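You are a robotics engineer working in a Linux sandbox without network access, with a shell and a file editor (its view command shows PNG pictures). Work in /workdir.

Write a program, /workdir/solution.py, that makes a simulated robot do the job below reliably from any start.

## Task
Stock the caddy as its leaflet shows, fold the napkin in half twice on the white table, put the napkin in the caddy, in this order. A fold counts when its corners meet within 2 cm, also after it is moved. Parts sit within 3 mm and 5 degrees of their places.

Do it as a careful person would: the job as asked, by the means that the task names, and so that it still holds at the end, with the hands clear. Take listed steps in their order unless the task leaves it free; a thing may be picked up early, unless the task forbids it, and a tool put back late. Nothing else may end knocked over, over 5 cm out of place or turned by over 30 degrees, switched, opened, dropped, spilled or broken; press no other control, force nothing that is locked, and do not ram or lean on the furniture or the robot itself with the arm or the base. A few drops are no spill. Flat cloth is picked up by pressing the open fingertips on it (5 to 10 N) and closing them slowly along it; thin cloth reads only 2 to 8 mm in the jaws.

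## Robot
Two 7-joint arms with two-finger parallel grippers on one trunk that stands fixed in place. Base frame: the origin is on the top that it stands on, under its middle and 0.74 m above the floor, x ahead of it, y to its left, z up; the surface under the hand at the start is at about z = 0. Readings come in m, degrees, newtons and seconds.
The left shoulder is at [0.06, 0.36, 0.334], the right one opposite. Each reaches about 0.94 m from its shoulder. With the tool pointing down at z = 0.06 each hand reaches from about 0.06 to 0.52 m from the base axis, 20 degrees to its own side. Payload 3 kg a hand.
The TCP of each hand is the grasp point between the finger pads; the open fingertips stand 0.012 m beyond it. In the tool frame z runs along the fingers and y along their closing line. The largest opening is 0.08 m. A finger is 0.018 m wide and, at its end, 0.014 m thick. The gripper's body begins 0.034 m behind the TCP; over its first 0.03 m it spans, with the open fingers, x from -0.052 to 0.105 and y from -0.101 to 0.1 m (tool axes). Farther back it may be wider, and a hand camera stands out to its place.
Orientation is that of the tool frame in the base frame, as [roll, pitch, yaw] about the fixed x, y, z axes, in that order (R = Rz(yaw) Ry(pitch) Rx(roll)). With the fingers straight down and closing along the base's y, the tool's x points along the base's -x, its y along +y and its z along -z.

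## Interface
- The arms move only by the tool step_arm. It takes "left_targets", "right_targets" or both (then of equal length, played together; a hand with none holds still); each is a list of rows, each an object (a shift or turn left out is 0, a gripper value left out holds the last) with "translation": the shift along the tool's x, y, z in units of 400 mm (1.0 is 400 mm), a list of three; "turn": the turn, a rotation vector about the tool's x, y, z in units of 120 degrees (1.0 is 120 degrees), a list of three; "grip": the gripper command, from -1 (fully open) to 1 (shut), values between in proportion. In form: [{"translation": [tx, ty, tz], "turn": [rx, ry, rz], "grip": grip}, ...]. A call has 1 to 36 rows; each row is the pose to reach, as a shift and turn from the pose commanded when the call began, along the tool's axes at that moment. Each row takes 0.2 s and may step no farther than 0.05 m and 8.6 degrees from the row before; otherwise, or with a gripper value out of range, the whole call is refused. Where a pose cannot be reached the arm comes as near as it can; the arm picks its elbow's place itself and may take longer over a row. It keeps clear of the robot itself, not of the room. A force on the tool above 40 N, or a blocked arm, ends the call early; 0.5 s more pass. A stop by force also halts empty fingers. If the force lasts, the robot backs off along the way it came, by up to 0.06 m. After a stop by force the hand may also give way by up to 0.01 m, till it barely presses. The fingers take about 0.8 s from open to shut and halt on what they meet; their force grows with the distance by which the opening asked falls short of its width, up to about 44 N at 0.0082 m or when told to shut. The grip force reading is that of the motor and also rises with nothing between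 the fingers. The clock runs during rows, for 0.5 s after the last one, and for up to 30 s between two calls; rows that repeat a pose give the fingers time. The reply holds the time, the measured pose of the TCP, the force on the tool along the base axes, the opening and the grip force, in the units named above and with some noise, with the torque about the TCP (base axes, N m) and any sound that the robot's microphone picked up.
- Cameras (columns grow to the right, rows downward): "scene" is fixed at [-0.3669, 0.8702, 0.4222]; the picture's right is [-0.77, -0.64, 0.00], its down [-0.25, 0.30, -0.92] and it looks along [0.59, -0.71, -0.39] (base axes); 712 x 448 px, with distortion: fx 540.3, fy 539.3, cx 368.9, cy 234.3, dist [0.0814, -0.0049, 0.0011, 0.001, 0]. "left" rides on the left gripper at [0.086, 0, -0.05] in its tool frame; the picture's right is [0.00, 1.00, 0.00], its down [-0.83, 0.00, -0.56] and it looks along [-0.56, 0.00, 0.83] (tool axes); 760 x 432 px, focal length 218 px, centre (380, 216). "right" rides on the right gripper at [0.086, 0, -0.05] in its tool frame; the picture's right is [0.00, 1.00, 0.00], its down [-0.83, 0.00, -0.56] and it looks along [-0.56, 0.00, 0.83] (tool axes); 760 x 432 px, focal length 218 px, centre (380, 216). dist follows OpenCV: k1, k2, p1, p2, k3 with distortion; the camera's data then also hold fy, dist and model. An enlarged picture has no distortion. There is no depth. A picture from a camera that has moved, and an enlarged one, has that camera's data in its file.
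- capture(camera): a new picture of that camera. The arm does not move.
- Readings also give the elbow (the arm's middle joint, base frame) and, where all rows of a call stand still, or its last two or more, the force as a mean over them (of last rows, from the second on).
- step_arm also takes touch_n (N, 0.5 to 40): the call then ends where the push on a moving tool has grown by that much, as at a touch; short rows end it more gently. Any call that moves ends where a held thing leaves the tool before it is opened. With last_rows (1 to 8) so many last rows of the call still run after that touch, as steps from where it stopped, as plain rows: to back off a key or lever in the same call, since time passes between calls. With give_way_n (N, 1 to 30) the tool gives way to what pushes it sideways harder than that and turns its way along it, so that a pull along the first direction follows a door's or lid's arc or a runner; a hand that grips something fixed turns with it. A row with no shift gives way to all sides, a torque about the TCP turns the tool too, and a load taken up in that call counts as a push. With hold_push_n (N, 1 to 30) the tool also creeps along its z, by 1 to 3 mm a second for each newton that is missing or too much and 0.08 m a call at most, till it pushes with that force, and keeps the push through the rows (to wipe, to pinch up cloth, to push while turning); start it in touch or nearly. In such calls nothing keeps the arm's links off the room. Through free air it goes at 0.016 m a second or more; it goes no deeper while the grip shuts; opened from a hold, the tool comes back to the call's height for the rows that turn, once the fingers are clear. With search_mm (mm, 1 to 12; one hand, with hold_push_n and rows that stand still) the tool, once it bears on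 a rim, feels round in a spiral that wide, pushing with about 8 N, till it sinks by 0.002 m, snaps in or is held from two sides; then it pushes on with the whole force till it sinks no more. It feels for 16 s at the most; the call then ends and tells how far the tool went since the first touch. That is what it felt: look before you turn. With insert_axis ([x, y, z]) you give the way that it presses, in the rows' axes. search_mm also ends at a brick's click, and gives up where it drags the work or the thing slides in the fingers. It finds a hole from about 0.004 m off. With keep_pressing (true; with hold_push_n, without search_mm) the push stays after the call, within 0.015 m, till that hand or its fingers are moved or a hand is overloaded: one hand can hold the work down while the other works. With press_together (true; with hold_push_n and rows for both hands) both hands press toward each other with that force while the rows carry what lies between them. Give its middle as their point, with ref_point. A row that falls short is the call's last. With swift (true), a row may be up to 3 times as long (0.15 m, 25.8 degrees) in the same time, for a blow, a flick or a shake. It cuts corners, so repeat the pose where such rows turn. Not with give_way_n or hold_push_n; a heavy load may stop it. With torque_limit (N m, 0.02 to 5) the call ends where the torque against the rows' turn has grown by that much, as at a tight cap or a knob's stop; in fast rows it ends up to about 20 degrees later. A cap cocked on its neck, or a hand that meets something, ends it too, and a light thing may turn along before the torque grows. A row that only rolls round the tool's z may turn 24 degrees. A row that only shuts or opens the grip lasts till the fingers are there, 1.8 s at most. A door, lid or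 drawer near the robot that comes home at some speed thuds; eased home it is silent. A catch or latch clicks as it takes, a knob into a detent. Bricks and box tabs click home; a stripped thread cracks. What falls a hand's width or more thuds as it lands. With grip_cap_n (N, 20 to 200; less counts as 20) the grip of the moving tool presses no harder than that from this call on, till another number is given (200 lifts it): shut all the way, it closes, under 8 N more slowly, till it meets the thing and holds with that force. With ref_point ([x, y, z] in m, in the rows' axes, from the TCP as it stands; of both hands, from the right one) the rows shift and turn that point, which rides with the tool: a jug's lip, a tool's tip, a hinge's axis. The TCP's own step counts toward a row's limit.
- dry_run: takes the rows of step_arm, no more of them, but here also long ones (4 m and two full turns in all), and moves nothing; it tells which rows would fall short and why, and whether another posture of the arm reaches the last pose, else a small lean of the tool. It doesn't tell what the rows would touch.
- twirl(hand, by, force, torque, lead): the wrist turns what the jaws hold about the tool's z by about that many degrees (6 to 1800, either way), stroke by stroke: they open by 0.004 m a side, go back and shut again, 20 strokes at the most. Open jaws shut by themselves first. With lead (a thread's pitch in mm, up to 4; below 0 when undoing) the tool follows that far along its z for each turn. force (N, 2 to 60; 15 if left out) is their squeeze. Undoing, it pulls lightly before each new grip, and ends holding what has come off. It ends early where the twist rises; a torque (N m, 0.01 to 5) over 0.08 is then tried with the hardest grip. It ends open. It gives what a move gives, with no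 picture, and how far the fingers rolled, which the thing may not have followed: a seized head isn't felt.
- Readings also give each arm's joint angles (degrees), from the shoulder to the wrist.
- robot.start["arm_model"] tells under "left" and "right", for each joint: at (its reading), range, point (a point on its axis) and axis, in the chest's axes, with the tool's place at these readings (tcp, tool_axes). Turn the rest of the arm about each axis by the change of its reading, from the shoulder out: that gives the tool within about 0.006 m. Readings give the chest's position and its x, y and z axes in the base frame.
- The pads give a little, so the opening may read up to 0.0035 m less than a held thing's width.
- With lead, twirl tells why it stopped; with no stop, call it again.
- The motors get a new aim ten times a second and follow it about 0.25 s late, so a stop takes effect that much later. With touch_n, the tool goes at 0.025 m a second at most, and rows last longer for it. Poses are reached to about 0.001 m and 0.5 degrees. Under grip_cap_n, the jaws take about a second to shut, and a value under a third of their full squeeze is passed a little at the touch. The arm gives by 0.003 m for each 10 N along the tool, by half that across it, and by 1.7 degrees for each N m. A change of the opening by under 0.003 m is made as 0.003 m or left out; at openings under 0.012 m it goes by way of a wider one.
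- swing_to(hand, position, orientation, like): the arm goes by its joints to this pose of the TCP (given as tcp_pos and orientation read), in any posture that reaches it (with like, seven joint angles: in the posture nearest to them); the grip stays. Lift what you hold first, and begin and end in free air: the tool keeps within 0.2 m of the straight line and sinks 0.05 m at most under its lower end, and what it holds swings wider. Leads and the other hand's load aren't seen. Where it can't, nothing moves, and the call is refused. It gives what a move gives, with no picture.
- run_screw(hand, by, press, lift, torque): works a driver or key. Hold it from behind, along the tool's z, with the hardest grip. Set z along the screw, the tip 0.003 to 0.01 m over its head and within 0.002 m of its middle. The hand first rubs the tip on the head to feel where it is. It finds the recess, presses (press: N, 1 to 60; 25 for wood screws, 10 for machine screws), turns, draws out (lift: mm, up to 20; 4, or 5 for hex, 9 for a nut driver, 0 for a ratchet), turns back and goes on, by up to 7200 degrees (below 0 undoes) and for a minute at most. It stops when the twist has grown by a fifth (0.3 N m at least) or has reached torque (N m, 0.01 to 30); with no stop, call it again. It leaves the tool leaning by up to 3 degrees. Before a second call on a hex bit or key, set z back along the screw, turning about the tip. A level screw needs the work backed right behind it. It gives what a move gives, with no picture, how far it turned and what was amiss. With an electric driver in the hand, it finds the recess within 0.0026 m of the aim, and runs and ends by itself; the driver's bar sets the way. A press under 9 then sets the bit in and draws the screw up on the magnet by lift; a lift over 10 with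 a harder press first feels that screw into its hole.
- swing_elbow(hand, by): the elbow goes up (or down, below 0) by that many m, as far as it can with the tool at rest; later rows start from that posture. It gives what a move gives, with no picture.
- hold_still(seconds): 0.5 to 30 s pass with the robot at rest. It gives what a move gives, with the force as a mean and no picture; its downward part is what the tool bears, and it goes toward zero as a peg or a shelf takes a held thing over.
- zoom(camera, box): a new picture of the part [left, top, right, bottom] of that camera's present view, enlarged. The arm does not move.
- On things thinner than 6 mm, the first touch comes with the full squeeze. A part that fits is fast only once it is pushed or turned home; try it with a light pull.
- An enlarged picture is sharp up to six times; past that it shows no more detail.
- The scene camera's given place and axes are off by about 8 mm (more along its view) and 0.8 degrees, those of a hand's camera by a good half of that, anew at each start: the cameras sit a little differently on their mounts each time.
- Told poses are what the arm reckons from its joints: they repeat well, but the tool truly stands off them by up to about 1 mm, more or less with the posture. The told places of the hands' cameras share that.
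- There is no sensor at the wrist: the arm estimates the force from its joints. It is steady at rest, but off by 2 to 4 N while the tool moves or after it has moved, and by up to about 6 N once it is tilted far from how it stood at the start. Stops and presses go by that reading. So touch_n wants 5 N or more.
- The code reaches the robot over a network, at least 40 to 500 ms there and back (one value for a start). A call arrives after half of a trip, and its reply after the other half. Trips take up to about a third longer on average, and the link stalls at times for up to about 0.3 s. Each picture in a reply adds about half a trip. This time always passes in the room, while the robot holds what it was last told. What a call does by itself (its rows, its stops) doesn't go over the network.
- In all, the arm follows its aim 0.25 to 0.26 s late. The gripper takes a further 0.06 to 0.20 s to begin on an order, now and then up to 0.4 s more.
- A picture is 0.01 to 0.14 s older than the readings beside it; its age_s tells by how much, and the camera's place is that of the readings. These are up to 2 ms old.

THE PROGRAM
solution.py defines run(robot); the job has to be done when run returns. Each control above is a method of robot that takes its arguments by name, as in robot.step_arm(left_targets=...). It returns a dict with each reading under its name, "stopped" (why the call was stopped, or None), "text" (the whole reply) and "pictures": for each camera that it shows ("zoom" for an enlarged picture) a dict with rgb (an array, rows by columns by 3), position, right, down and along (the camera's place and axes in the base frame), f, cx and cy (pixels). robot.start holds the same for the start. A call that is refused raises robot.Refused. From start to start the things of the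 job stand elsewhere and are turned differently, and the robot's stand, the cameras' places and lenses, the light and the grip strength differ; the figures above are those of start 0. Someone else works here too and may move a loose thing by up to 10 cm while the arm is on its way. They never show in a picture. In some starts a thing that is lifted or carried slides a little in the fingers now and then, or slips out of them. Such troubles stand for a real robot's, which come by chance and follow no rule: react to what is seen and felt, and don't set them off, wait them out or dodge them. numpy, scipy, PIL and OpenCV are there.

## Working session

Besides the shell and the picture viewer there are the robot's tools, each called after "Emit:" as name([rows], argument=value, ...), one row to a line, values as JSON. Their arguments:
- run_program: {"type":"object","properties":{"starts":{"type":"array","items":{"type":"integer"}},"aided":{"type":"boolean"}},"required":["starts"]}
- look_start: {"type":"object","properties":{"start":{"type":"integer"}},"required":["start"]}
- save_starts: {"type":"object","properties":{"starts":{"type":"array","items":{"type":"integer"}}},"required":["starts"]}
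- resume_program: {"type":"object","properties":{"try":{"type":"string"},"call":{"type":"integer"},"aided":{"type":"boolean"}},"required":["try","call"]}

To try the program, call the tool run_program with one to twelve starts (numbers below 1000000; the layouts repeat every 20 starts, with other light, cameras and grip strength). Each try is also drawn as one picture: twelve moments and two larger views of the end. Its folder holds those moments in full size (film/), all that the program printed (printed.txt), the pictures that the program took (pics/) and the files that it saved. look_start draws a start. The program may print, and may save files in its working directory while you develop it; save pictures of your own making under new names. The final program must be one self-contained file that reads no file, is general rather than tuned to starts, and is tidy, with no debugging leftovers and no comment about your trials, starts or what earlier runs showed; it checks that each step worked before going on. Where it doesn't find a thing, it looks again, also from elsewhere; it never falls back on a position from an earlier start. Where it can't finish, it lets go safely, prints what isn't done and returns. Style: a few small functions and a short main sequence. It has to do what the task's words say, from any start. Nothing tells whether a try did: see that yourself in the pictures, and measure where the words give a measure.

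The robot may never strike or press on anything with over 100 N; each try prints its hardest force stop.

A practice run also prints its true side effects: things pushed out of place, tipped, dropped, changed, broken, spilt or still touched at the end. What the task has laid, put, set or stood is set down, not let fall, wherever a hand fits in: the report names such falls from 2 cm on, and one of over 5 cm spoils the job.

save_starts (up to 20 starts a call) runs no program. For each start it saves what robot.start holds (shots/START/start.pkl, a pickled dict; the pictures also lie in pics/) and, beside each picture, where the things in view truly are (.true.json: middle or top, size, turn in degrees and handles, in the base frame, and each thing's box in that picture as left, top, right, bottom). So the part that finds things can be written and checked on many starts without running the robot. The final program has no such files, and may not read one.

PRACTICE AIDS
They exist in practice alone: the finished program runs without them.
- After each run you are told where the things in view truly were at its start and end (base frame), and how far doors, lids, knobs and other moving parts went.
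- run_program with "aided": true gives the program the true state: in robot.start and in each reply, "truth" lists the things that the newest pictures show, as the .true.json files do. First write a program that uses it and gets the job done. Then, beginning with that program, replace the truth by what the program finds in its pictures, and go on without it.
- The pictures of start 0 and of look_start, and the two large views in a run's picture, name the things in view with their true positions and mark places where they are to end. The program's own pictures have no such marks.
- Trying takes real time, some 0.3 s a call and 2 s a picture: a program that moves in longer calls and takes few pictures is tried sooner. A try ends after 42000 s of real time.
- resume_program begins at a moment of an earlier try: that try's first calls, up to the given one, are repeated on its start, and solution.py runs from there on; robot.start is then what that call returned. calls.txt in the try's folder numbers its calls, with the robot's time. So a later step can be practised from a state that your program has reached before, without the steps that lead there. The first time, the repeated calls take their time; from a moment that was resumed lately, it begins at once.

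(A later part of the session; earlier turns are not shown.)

View /workdir/view/m.jpg

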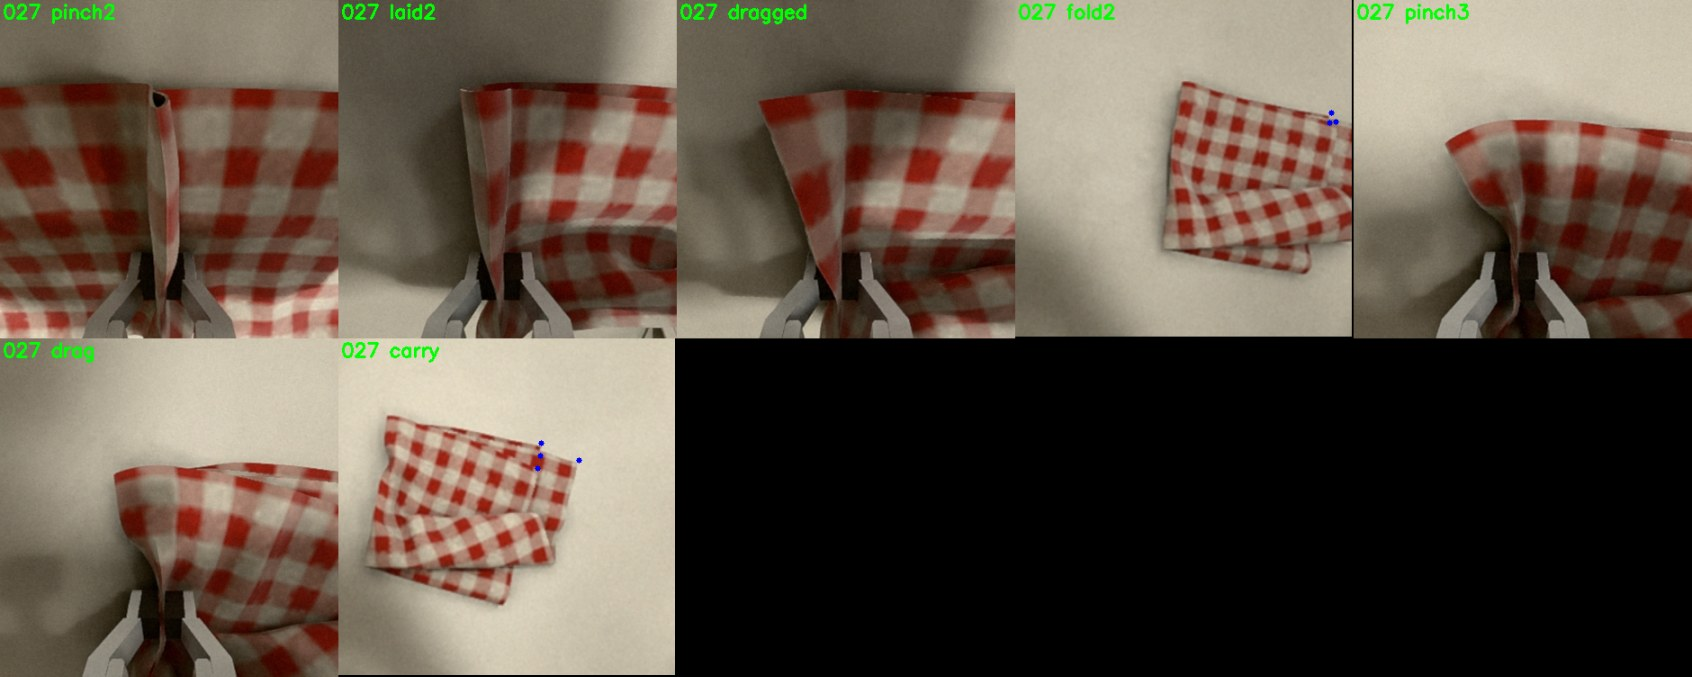

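```bash
cd /workdir && ls src exp && wc -l src/* && cat build.sh
```

```text
exp:
cl.py
dev.py
e12.py
e14.py
e15.py
e16.py
e17.py
e18.py
f2.py
fold.py
mounts.py
old
v.py

src:
10_motion.py
20_sight.py
30_parts.py
35_partsight.py
40_stock.py
50_clothsight.py
60_cloth.py
  213 src/10_motion.py
   79 src/20_sight.py
   52 src/30_parts.py
  106 src/35_partsight.py
  156 src/40_stock.py
   74 src/50_clothsight.py
  234 src/60_cloth.py
  914 total
#!/bin/bash
cat src/[0-8]*.py exp/dev.py "$@" > solution.py && python3 -m py_compile solution.py && date
```

```bash
cd /workdir && cat src/0*.py src/10_motion.py src/20_sight.py
```

```text
"""Stocks the table caddy as its leaflet shows, folds the napkin in half twice and lays it in the caddy."""
from collections import namedtuple
from itertools import product

import cv2
import numpy as np
from scipy import ndimage
from scipy.optimize import least_squares
from scipy.spatial.transform import Rotation

SIDE = {"left": 1, "right": -1}
UP = np.array([0.0, 0.0, 1.0])
WIDEST = 0.08
FLIP = Rotation.from_euler("y", 180, degrees=True)


class Trouble(Exception):
    """A step did not work."""


def at(spot, z):
    return np.array([spot[0], spot[1], z], float)


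def towards(degrees):
    angle = np.radians(degrees)
    return np.stack([np.cos(angle), np.sin(angle)], -1)


def heading(vector):
    return np.degrees(np.arctan2(vector[1], vector[0]))


def length(vector):
    return np.linalg.norm(vector, axis=-1)


def wrapped(degrees, middle=0.0, period=360.0):
    return (degrees - middle + period / 2) % period - period / 2 + middle


# ---------------------------------------------------------------- arms

class Pose(namedtuple("Pose", "x y z yaw tilt lean", defaults=(0.0, 0.0))):
    """Fingers down. Yaw 0 has the camera on the robot's side, tilt raises the camera, lean tips the hand sideways."""

    @property
    def place(self):
        return np.array(self[:3])

    @property
    def spot(self):
        return np.array(self[:2])

    @property
    def turn(self):
        return Rotation.from_euler("xyz", [self.lean, self.tilt, self.yaw], degrees=True) * FLIP

    def height(self, z):
        return self._replace(z=z)

    def shifted(self, across=(0.0, 0.0), up=0.0):
        return self._replace(x=self.x + across[0], y=self.y + across[1], z=self.z + up)

    def leaning(self, bearing, angle):
        """The same place and yaw, with the wrist tipped by that angle towards the bearing."""
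        tilt, lean = angle * towards(self.yaw - bearing)
        return self._replace(tilt=tilt, lean=lean)


class Linkage:
    """One arm's kinematics, to tell beforehand what posture a move leads to."""

    def __init__(self, hand, start):
        self.side = SIDE[hand]
        self.model = {key: np.array(value) for key, value in start["arm_model"][hand].items()}
        self.chest = np.array(start["chest position"]), np.array(start["chest axes"]).T
        self.shoulder = (self.chest[0] + self.chest[1] @ self.model["point"][0])[:2]

    def forward(self, joints):
        model, (shift, turn), axes, points = self.model, self.chest, [], []
        spins = Rotation.from_rotvec(model["axis"] * (joints - model["at"])[:, None], degrees=True).as_matrix()
        for axis, point, spin in zip(model["axis"], model["point"], spins):
            axes.append(turn @ axis)
            points.append(turn @ point + shift)
            shift, turn = shift + turn @ (point - spin @ point), turn @ spin
        return turn @ model["tcp"] + shift, turn @ model["tool_axes"].T, np.array(axes), np.array(points)

    def solve(self, joints, pose, rounds=3):
        joints, place, turn = np.array(joints, float), pose.place, pose.turn.as_matrix()
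        for _ in range(rounds):
            tcp, tool, axes, points = self.forward(joints)
            miss = np.r_[place - tcp, Rotation.from_matrix(turn @ tool.T).as_rotvec()]
            slope = np.vstack([np.cross(axes, tcp - points).T, axes.T])
            step = np.degrees(slope.T @ np.linalg.solve(slope @ slope.T + 1e-5 * np.eye(6), miss))
            joints += step / max(1.0, np.abs(step).max() / 20)
        return joints

    def middle_yaw(self, spot):
        return heading(spot - self.shoulder) + self.side * self.model["range"][6].mean()

    def unwound(self, pose):
        """The same pose with its yaw counted the way round that the wrist can turn."""
        return pose._replace(yaw=wrapped(pose.yaw, self.middle_yaw(pose.spot)))

    def easy_posture(self, pose):
        """Joint angles for a pose with the elbow straight up."""
        pose, bearing = self.unwound(pose), heading(pose.spot - self.shoulder)
        joints = np.array([-self.side * bearing, 10, 0, 120, 0, 50, self.side * (pose.yaw - bearing)])
        for _ in range(4):
            joints[0], joints[2] = joints[0] + joints[2] / 2, joints[2] / 2
            joints = self.solve(joints, pose, 5)
        return joints

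    def follows(self, joints, poses, spare=0.5):
        """Whether the arm gets through the poses with its joints off their ends and its elbow tucked in."""
        low, high = self.model["range"].T
        for pose in poses:
            joints = self.solve(joints, pose)
            tcp, _, _, points = self.forward(joints)
            if (length(tcp - pose.place) > 0.003 or min(*(joints - low), *(high - joints)) < spare
                    or self.side * (points[3][1] - self.shoulder[1]) > 0.17):
                return False
        return True


def between(routes, speed=0.2):
    """Cuts routes of equally many poses, one for each hand, into rows."""
    routes = np.array(routes, float)
    rows = []
    for first, last in zip(routes.swapaxes(0, 1), routes.swapaxes(0, 1)[1:]):
        step = last - first
        count = int(max(length(step[:, :3]).max() / (0.2 * speed), length(step[:, 3:]).max() / 7.5)) + 1
        rows += [first + step * (row + 1) / count for row in range(count)]
    return [[Pose(*pose) for pose in track] for track in np.swapaxes(rows, 0, 1)]


class Arms:
    """The robot's controls in base coordinates, with its newest readings."""

    def __init__(self, robot):
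        self.robot = robot
        self.now = dict(robot.start)
        self.links = {hand: Linkage(hand, robot.start) for hand in SIDE}
        self.mount = np.zeros(6)

    def call(self, name, **arguments):
        try:
            reply = getattr(self.robot, name)(**arguments)
        except self.robot.Refused as refusal:
            raise Trouble(f"{name} was refused: {refusal}") from None
        self.now.update(reply)
        return reply

    def pose(self, hand):
        turn = Rotation.from_euler("xyz", self.now[hand + "_orientation"], degrees=True)
        lean, tilt, yaw = (turn * FLIP).as_euler("xyz", degrees=True)
        return self.links[hand].unwound(Pose(*self.now[hand + "_tcp_pos"], yaw, tilt, lean))

    def gap(self, hand):
        return self.now[hand + "_finger_gap"]

    def rows(self, hand, poses, gaps):
        here = self.pose(hand)
        back = here.turn.inv()
        rows = [{"translation": (back.apply(pose.place - here.place) / 0.4).tolist(),
                 "turn": ((back * pose.turn).as_rotvec(degrees=True) / 120).tolist()} for pose in poses]
        for row, gap in zip(rows, gaps):
            row["grip"] = float(np.clip(1 - 2 * gap / WIDEST, -1, 1))
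        return rows

    def travel(self, routes, speed=0.2, gap=None, **options):
        """Takes the hands together through their poses on straight lines."""
        lines = [[self.pose(hand), *map(self.links[hand].unwound, route)] for hand, route in routes.items()]
        tracks = dict(zip(routes, between(lines, speed)))
        for hand, track in tracks.items():
            if not self.links[hand].follows(self.now[hand + "_joint angles"], track):
                raise Trouble(f"the {hand} arm cannot make a move safely")
        for first in range(0, len(track), 36):
            reply = self.call("step_arm", **options, **{
                hand + "_targets": self.rows(hand, track[first:first + 36], [] if gap is None else [gap])
                for hand, track in tracks.items()})
            if "out of reach" in reply["text"] or reply["stopped"] and "touch_n" not in options:
                raise Trouble(f"a move ended early: {reply['stopped'] or 'out of reach'}")
            if reply["stopped"]:
                break
        return reply

    def move(self, hand, *route, **options):
        return self.travel({hand: route}, **options)

    def settle(self, hand, *route, **options):
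        """A move that takes out what the arm falls short by at its end."""
        if len(route) > 1 or length(self.pose(hand).place - route[0].place) > 0.002:
            self.move(hand, *route, **options)
        for _ in range(2):
            if length(self.pose(hand).spot - route[-1].spot) > 0.0004:
                self.move(hand, route[-1])

    def swing(self, hand, pose):
        """Goes through free air by the joints, which also brings the elbow back up."""
        self.call("swing_to", hand=hand, position=pose.place.tolist(),
                  orientation=pose.turn.as_euler("xyz", degrees=True).tolist(),
                  like=self.links[hand].easy_posture(pose).tolist())
        if length(self.pose(hand).place - pose.place) > 0.01:
            raise Trouble(f"the {hand} arm did not get where it was sent")

    def grip(self, hands, gaps, shifts=0.0, rises=0.0, **options):
        """Works the jaws, a row for each gap, with a small move of the hand to go with each."""
        moves = list(zip(np.broadcast_to(shifts, (len(gaps), 2)), np.broadcast_to(rises, len(gaps))))
        return self.call("step_arm", **options, **{
            hand + "_targets": self.rows(hand, [self.pose(hand).shifted(*move) for move in moves], gaps)
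            for hand in hands})


# ---------------------------------------------------------------- sight

EYE = np.array([0.086, 0.0, -0.05])
EYE_AXES = np.array([[0.0, 1.0, 0.0], [-0.827, 0.0, -0.562], [-0.562, 0.0, 0.827]])
FOCAL, FRAME = 218, np.array([760, 432])


class View:
    """A hand camera's picture. The mount is the camera's shift and turn from its told pose, in its own axes."""

    def __init__(self, picture, mount):
        self.rgb = np.asarray(picture["rgb"], np.float32)
        self.white = np.median(self.rgb[self.rgb[..., 2] >= np.percentile(self.rgb[..., 2], 85)], 0)
        self.told = np.array(picture["position"]), np.array([picture[key] for key in ("right", "down", "along")])
        self.focal, self.centre = picture["f"], np.array([picture["cx"], picture["cy"]])
        self.remount(mount)

    def remount(self, mount):
        place, axes = self.told
        self.place = place + mount[:3] @ axes
        self.axes = Rotation.from_rotvec(mount[3:]).as_matrix() @ axes

    def pixels(self, points):
        seen = (points - self.place) @ self.axes.T
        return seen[..., :2] / np.maximum(seen[..., 2:], 1e-3) * self.focal + self.centre

    def spots(self, pixels, z):
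        """Where the rays through these pixels meet a level plane."""
        rays = (pixels - self.centre) / self.focal @ self.axes[:2] + self.axes[2]
        return self.place[:2] + rays[..., :2] * ((z - self.place[2]) / rays[..., 2])[..., None]


class Chart:
    """A level plane of a view redrawn from straight above, rows along x and columns along y."""

    def __init__(self, view, middle, reach, z, step=0.001):
        self.origin, self.step = np.asarray(middle) - reach, step
        count = int(2 * reach / step) + 1
        self.grid = self.origin + step * np.dstack(np.indices((count, count)))
        pixels = view.pixels(np.dstack([self.grid, np.full((count, count), z)]))
        self.rgb = cv2.remap(view.rgb, pixels.astype(np.float32), None, cv2.INTER_LINEAR)
        self.logs = np.log((cv2.GaussianBlur(self.rgb, (0, 0), 1) + 6) / (view.white + 6))

    @property
    def shades(self):
        """Red over green, green over blue and brightness, as logarithms that are zero for white."""
        return np.dstack([-np.diff(self.logs), self.logs[..., 1]])

    def outline(self, mask):
        contours, _ = cv2.findContours(mask.astype(np.uint8), cv2.RETR_EXTERNAL, cv2.CHAIN_APPROX_NONE)
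        return self.origin + self.step * max(contours, key=cv2.contourArea)[:, 0, ::-1]

    def read(self, layer, spots):
        cells = np.clip(np.round((spots - self.origin) / self.step).astype(int), 0, len(layer) - 1)
        return layer[cells[..., 0], cells[..., 1]]


def disc(radius):
    return cv2.getStructuringElement(cv2.MORPH_ELLIPSE, (2 * radius + 1,) * 2)


def opened(mask, radius):
    return cv2.morphologyEx(mask.astype(np.uint8), cv2.MORPH_OPEN, disc(radius))


def closed(mask, radius):
    return cv2.morphologyEx(mask.astype(np.uint8), cv2.MORPH_CLOSE, disc(radius))


def look(arms, middle, reach, z):
    """The right hand's picture of a level disc, enlarged as far as that allows."""
    pose = arms.pose("right")
    rim = np.array([at(middle + reach * way, z) for way in towards(np.arange(0, 360, 15))])
    seen = (pose.turn.inv().apply(rim - pose.place) - EYE) @ EYE_AXES.T
    pixels = np.clip(seen[:, :2] / np.maximum(seen[:, 2:], 0.01) * FOCAL + FRAME / 2, 0, FRAME).round()
    reply = arms.call("zoom", camera="right", box=[int(edge) for edge in (*pixels.min(0), *pixels.max(0))])
    return View(reply["pictures"]["zoom"], arms.mount)cat: 'src/0*.py': No such file or directory
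```

```bash
cd /workdir && cat src/50_clothsight.py src/60_cloth.py
```

```text
# ---------------------------------------------------------------- seeing the napkin

CLOTH, CHECKS = 0.33, 0.029
Edge = namedtuple("Edge", "spot inward merit")


class Napkin:
    """The checked cloth as it lies in a chart. Its outline runs anticlockwise."""

    def __init__(self, chart):
        red, yellow, _ = np.moveaxis(chart.shades, 2, 0)
        self.chart, dye = chart, red - 0.6 * np.maximum(yellow, 0)
        patches, count = ndimage.label(closed(opened(dye > 0.09, 1), 10))
        checks = ndimage.sum_labels(dye > 0.5, patches, np.arange(count + 1))
        if checks[1:].max(initial=0) < 1000:
            raise Trouble("the napkin is not in sight")
        self.mask = ndimage.binary_fill_holes(patches == 1 + checks[1:].argmax())
        self.outline = chart.outline(self.mask)
        self.spots, self.shade = chart.grid[self.mask], chart.logs[self.mask][:, 1]
        self.area, self.middle = len(self.spots) * chart.step ** 2, self.spots.mean(0)

    def nearest(self, spots):
        return self.outline[length(self.outline - spots[..., None, :]).argmin(-1)]

    def weave(self, spot, bearing):
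        """How clearly the checks near a spot run along and across the bearing, as they do along a hem."""
        near = length(self.spots - spot) < 0.045
        spots, shade = self.spots[near][::3], self.shade[near][::3]
        bearings = bearing + np.arange(-9, 10, 3)
        waves = [np.exp(2j * np.pi / CHECKS * spots @ towards(bearings + side).T) for side in (0, 90)]
        return np.abs((shade - shade.mean()) @ waves).min(0).max() / (len(shade) * shade.std())

    def tips(self):
        """The outline's sharp points. The merit is high at the cloth's own corners."""
        around = towards(np.arange(0, 360, 5)) * np.array([0.02, 0.028, 0.036])[:, None, None]
        covered = self.chart.read(self.mask, self.outline[:, None, None] + around)
        angles = 360 * covered.mean((1, 2))
        tips = []
        for index in np.argsort(angles)[:np.sum(angles < 150)]:
            spot, inward = self.outline[index], heading(around[covered[index]].sum(0))
            if all(length(spot - tip.spot) > 0.03 for tip in tips):
                tips.append(Edge(spot, inward, self.weave(spot, inward + 45) - abs(angles[index] - 88) / 150))
        return tips

    def edges(self):
        """Spots all along the outline. The merit is high at hems and low at folds."""
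        chords = np.roll(self.outline, -30, 0) - np.roll(self.outline, 30, 0)
        return [Edge(spot, heading(chord) + 90, self.weave(spot, heading(chord)))
                for spot, chord in zip(self.outline[::8], chords[::8])]

    def sides(self):
        """Both ends of each straight stretch of the outline, the longest first."""
        ends = cv2.approxPolyDP(np.float32(self.outline), 0.025, True)[:, 0].astype(float)
        return sorted(zip(ends, np.roll(ends, -1, 0)), key=lambda side: -length(side[1] - side[0]))

    def bears(self, grasp):
        """Whether both fingertips would stand on cloth."""
        pads = np.array(list(product((-0.007, 0.007), (-0.029, -0.02, 0.02, 0.029))))
        return self.chart.read(self.mask, grasp.spot + pads @ towards(grasp.yaw + np.array([0, 90]))).all()

    def frame(self, bearing):
        """The corners where four lines along its edges meet, anticlockwise from the near right one."""
        middle, size, angle = cv2.minAreaRect(np.float32(self.outline))
        shares = (self.outline - middle) @ towards(np.array([angle, angle + 90])).T / size
        sectors = angle + heading(shares.T)
        lines = []
        for outward in wrapped(angle, bearing, 90) + np.array([180, 270, 0, 90]):
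            edge = np.float32(1000 * self.outline[np.abs(wrapped(sectors - outward)) < 40])
            way, through = cv2.fitLine(edge, cv2.DIST_HUBER, 0, 0, 0).reshape(2, 2) / 1000
            lines.append(np.cross(at(through, 1), at(way, 0)))
        corners = np.cross(lines, np.roll(lines, -1, 0))
        return corners[:, :2] / corners[:, 2:]


# ---------------------------------------------------------------- handling the napkin

# The part of the table that both hands reach, the heading along which they draw the cloth side by side,
# and the bounds that they keep to while they work on it.
BENCH, AHEAD = np.array([0.38, -0.135]), 40
BOUNDS = np.float32([(0.12, -0.2), (0.3, -0.4), (0.78, -0.4), (0.78, -0.06), (0.54, -0.045), (0.54, 0.165), (0.12, 0.165)])
BENCH_AXES = towards(np.array([AHEAD, AHEAD + 90]))
ASIDE = {"left": Pose(0.33, 0.14, 0.25, -45), "right": Pose(0.5, -0.45, 0.27, 0)}
OVERVIEW = Pose(0.51, -0.21, 0.29, 0, 30)
SKIM = 0.019
OPEN_HAND = hand_points(WIDEST)


def bench(ahead, left):
    return BENCH + (ahead, left) @ BENCH_AXES


def see_napkin(arms):
    arms.swing("right", OVERVIEW)
    return Napkin(Chart(look(arms, BENCH, 0.28, 0), BENCH, 0.3, 0.002))


def workable(arms, hand, grasp):
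    """Whether the hand has room for a pinch. Near its own shoulder an arm cannot press lightly."""
    links = arms.links[hand]
    spots = (grasp.place + grasp.turn.apply(OPEN_HAND))[:, :2]
    return (0.395 < length(grasp.spot - links.shoulder) < 0.76
            and abs(wrapped(grasp.yaw - links.middle_yaw(grasp.spot))) < 158
            and all(cv2.pointPolygonTest(BOUNDS, spot, False) > 0 for spot in spots))


def first_workable(arms, hand, napkin, grasps):
    return next((grasp for grasp in grasps if napkin.bears(grasp) and workable(arms, hand, grasp)), None)


def has_cloth(arms, hand):
    return 0.0011 < arms.gap(hand) < 0.02


def pinch(arms, grasps, width, push=8, pinning=(0.0, 0.0)):
    """Presses the open fingertips on the cloth and shuts them slowly along it. The pinning finger stays put."""
    if None in grasps.values():
        raise Trouble("the napkin cannot be pinched where it lies")
    for hand, grasp in grasps.items():
        arms.swing(hand, grasp.height(0.13))
    arms.travel({hand: [grasp.height(0.045)] for hand, grasp in grasps.items()}, gap=width)
    arms.travel({hand: [grasp.height(SKIM)] for hand, grasp in grasps.items()})
    gaps, down = [width] * 5, grasp.turn.inv().apply(-UP).tolist()
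    for _ in range(3):
        gaps += [*np.linspace(gaps[-1], 0, int(gaps[-1] / 0.0034) + 1)[1:-1], 0]
        shifts = np.outer(gaps[0] - np.array(gaps), pinning) / 2
        if "left the tool" not in str(arms.grip(grasps, gaps, shifts, hold_push_n=push, insert_axis=down)["stopped"]):
            break
        gaps = [max(map(arms.gap, grasps))]
    print('   pinch',*[(h,vu(g.spot),round(g.yaw),arms.gap(h)) for h,g in grasps.items()],round(arms.now['time_s']),arms.now['stopped'] or '') #DEBUG
    if not all(has_cloth(arms, hand) for hand in grasps):
        raise Trouble("the fingers did not catch the cloth")


def lift(arms, poses):
    arms.travel({hand: [arms.pose(hand).shifted(up=0.05), pose] for hand, pose in poses.items()}, speed=0.15)


def lay(arms, ends, bearing, hang, lead):
    """Trails cloth that hangs so far below the fingers onto the table behind them."""
    if not all(has_cloth(arms, hand) for hand in ends):
        raise Trouble("the napkin slipped out")
    steps = [(hang + lead, hang + 0.015), (hang - 0.035, hang - 0.04), (0.02, 0.012), (0, 0)]
    arms.travel({hand: [end.shifted(-back * towards(bearing), up) for back, up in steps]
                 for hand, end in ends.items()}, speed=0.13)


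def span(arms):
    return length(arms.pose("left").place - arms.pose("right").place)


def abreast(arms, middle, z, bearing, apart):
    """Where both hands get when they move as one, to face the bearing on either side of a spot."""
    turn = wrapped(bearing + 90 - heading(arms.pose("left").spot - arms.pose("right").spot))
    return {hand: Pose(*(middle + side * apart / 2 * towards(bearing + 90)), z, arms.pose(hand).yaw + turn)
            for hand, side in SIDE.items()}


def lay_taut(arms):
    """Lifts the cloth with both hands, pulls it taut between them and draws it towards the robot."""
    aloft = bench(0.05, 0), 0.36, AHEAD
    lift(arms, abreast(arms, *aloft, max(span(arms) - 0.015, 0.2)))
    arms.travel({hand: [pose] for hand, pose in abreast(arms, *aloft, 0.44).items()}, speed=0.02, touch_n=5)
    print('   taut %.3f'%span(arms),[round(float(arms.now[h+'_ft_force'][:2]@BENCH_AXES[1])) for h in SIDE]) #DEBUG
    apart = span(arms) - 0.007
    slant = np.interp(apart, (0.29, 0.36), (0, 1))
    bearing, hang = AHEAD + 18 * slant, 0.265 - 0.04 * slant
    lay(arms, abreast(arms, bench(0.15 - hang, 0), 0.022, bearing, apart), bearing + 180, hang, 0.015)
    lay_over(arms, SIDE, bearing + 180, 0.02)


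def smooth_out(arms, hands, bearing, width):
    """Undoes a pinch: the flap is set down ahead, and the fingers press, open and wipe the cloth flat."""
    way = towards(bearing)
    arms.travel({hand: [arms.pose(hand).shifted(-0.015 * way, -0.015)] for hand in hands}, speed=0.05)
    gaps = np.r_[np.zeros(4), np.linspace(0.013, width, 7), np.full(4, width)]
    shifts = gaps / 2 + np.r_[np.zeros(11), np.linspace(0.007, 0.028, 4)]
    arms.call("step_arm", hold_push_n=5, **{
        hand + "_targets": arms.rows(hand, [arms.pose(hand).shifted(shift * way) for shift in shifts], gaps)
        for hand in hands})


def lay_over(arms, hands, bearing, width):
    """Frees a crease: the jaws open, and the rear finger tips the standing pleat over ahead."""
    way = towards(bearing)
    steps = [(0.005, 0, 0.02), (0.015, 0, 0.04), (0.025, 0.002, 0.04), (0.02 + width / 4, 0.008, 0.04), (0.025 + width / 2, 0.02, 0.04)]
    arms.call("step_arm", **{
        hand + "_targets": arms.rows(hand, [arms.pose(hand).shifted(shift * way, up) for shift, up, _ in steps],
                                     [gap for _, _, gap in steps]) for hand in hands})


def let_go(arms):
    hands = [hand for hand in SIDE if arms.pose(hand).z < 0.2 or has_cloth(arms, hand)]
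    if any(arms.gap(hand) < 0.03 for hand in hands):
        arms.grip(hands, [0.04])
    if hands:
        arms.travel({hand: [arms.pose(hand).shifted(up=0.03)] for hand in hands})
        arms.travel({hand: [arms.pose(hand).height(max(arms.pose(hand).z, 0.14))] for hand in hands}, gap=WIDEST)
    if "left" in hands:
        arms.swing("left", ASIDE["left"])


def edge_grasps(edges, score):
    """Pinches that close along the outline, either way round, the best first."""
    return [Pose(*(edge.spot + 0.015 * towards(edge.inward)), 0, edge.inward + turn)
            for edge in sorted(edges, key=score, reverse=True) for turn in (0, 180)]


def draw_out(arms, yaw):
    """Lets the cloth hang from the left hand and trails it over the table, its lowest corner last."""
    far = Pose(*bench(0.07, -0.17), 0.485, yaw).leaning(AHEAD + 90, 25)
    arms.move("left", arms.pose("left").shifted(up=0.12), far.shifted(0.015 * BENCH_AXES[1]))
    arms.move("left", far, speed=0.01)
    arms.move("left", Pose(*bench(0.055, 0.19), 0.08, yaw), Pose(*bench(0.055, 0.24), 0.05, yaw - 20), speed=0.14)


def first_hold(arms, napkin, attempt):
    """A corner for the left hand or, every other time, an outlying piece of hem."""
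    corners = [Pose(*(tip.spot + 0.04 * towards(tip.inward)), 0, tip.inward)
               for tip in sorted(napkin.tips(), key=lambda tip: -tip.merit) if tip.merit > 0.3 and attempt % 2 == 0]
    hems = edge_grasps(napkin.edges(), lambda edge: edge.merit + 2 * length(edge.spot - napkin.middle))
    return first_workable(arms, "left", napkin, corners + hems)


def second_hold(arms, napkin):
    """A piece of hem far from the left hand but short of the farthest corner, so that the halves hang unevenly."""
    held = arms.pose("left").spot
    best = length(napkin.outline - held).max() - 0.055
    far = [edge for edge in napkin.edges() if length(edge.spot - held) > 0.275]
    return first_workable(arms, "right", napkin,
                          edge_grasps(far, lambda edge: edge.merit - 3 * max(length(edge.spot - held) - best, 0)))


def side_holds(arms, napkin):
    """A pinch for each hand at the ends of a long straight side that faces away from the robot, if there is one."""
    for right, left in napkin.sides():
        bearing, grasps = heading(left - right), {}
        for hand, end in (("right", right), ("left", left)):
            spots = napkin.nearest(end - SIDE[hand] * np.arange(0.016, 0.12, 0.004)[:, None] * towards(bearing))
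            grasps[hand] = first_workable(arms, hand, napkin, [
                Pose(*(spot + 0.034 * towards(bearing + 90)), 0, bearing - 180) for spot in spots])
        if (all(grasps.values()) and abs(wrapped(bearing - AHEAD - 80)) < 40
                and length(grasps["left"].spot - grasps["right"].spot) > 0.19):
            return grasps
    return None


def shape(napkin, ahead, across, blunt):
    """The napkin's corners, if it lies as a rectangle with its sides in those ranges, else None."""
    corners = napkin.frame(AHEAD)
    sides, (least, most) = length(np.roll(corners, -1, 0) - corners), np.transpose([ahead, across] * 2)
    missing = length(napkin.nearest(corners) - corners)
    if (sides>least-0.05).all(): print('   shape',np.round(1000*sides).astype(int).tolist(),np.round(1000*missing).astype(int).tolist()) #DEBUG
    return corners if np.all((least < sides) & (sides < most) & (missing < blunt)) else None


def spread(arms):
    retaken = False
    for attempt in range(10):
        napkin = see_napkin(arms)
        corners = shape(napkin, (0.255, 0.335), (0.3, 0.34), (0.035, 0.015, 0.015, 0.035))
        if corners is not None:
            return corners
        print('   A%.2f'%(napkin.area/CLOTH**2)) #DEBUG
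        if arms.now['time_s']>GIVE_UP: raise RuntimeError('no spread') #DEBUG
        doubled = retaken and napkin.area < 0.6 * CLOTH ** 2
        grasps = None if doubled else side_holds(arms, napkin)
        retaken = False
        try:
            if grasps:
                pinch(arms, grasps, 0.046)
                retaken = True
            else:
                arms.swing("right", ASIDE["right"])
                pinch(arms, {"left": first_hold(arms, napkin, attempt)}, 0.046)
                draw_out(arms, AHEAD - 90)
                pinch(arms, {"right": second_hold(arms, see_napkin(arms))}, 0.048)
            lay_taut(arms)
        except Trouble as trouble:
            print('TROUBLE',trouble) #DEBUG
        let_go(arms)
    raise Trouble("the napkin would not lie open")


def fold_first(arms, corners):
    """Lifted by the middles of two opposite hems, the napkin hangs in halves and is laid down so."""
    grasps = {}
    for hand, near, far in (("right", *corners[:2]), ("left", *corners[:1:-1])):
        along, left = towards(heading(far - near) + np.array([0, 90]))
        grasps[hand] = Pose(*(far - (CLOTH / 2 + 0.001) * along - SIDE[hand] * INSET * left), 0, heading(-left))
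    print('   radial %.3f'%length(grasps['right'].spot-arms.links['right'].shoulder)) #DEBUG
    pinch(arms, grasps, W1)
    hang, apart = (CLOTH - W1) / 2, span(arms) + 0.003
    lift(arms, abreast(arms, bench(-0.03, -0.015), hang + 0.05, AHEAD, apart))
    lay(arms, abreast(arms, bench(hang - 0.01, -0.03), 0.022, AHEAD, apart), AHEAD, hang, 0.04)
    lay_over(arms, SIDE, AHEAD, W1)


def fold_second(arms, corners):
    bearing = heading(corners[2:].sum(0) - corners[:2].sum(0)) - 90
    pinch(arms, {"right": Pose(*(corners.mean(0) - OFF * towards(bearing)), 0, bearing)}, W2)
    shot(arms,'pinch2') #DEBUG
    hang = (CLOTH - W2) / 2 + 0.01
    lift(arms, {"right": arms.pose("right").height(hang + 0.05)})
    lay(arms, {"right": Pose(*bench(0.075 - OFF, -0.12), 0.022, AHEAD)}, AHEAD - 90, hang, 0.04)
    shot(arms,'laid2') #DEBUG
    lay_over(arms, ["right"], AHEAD - 90, W2)
```

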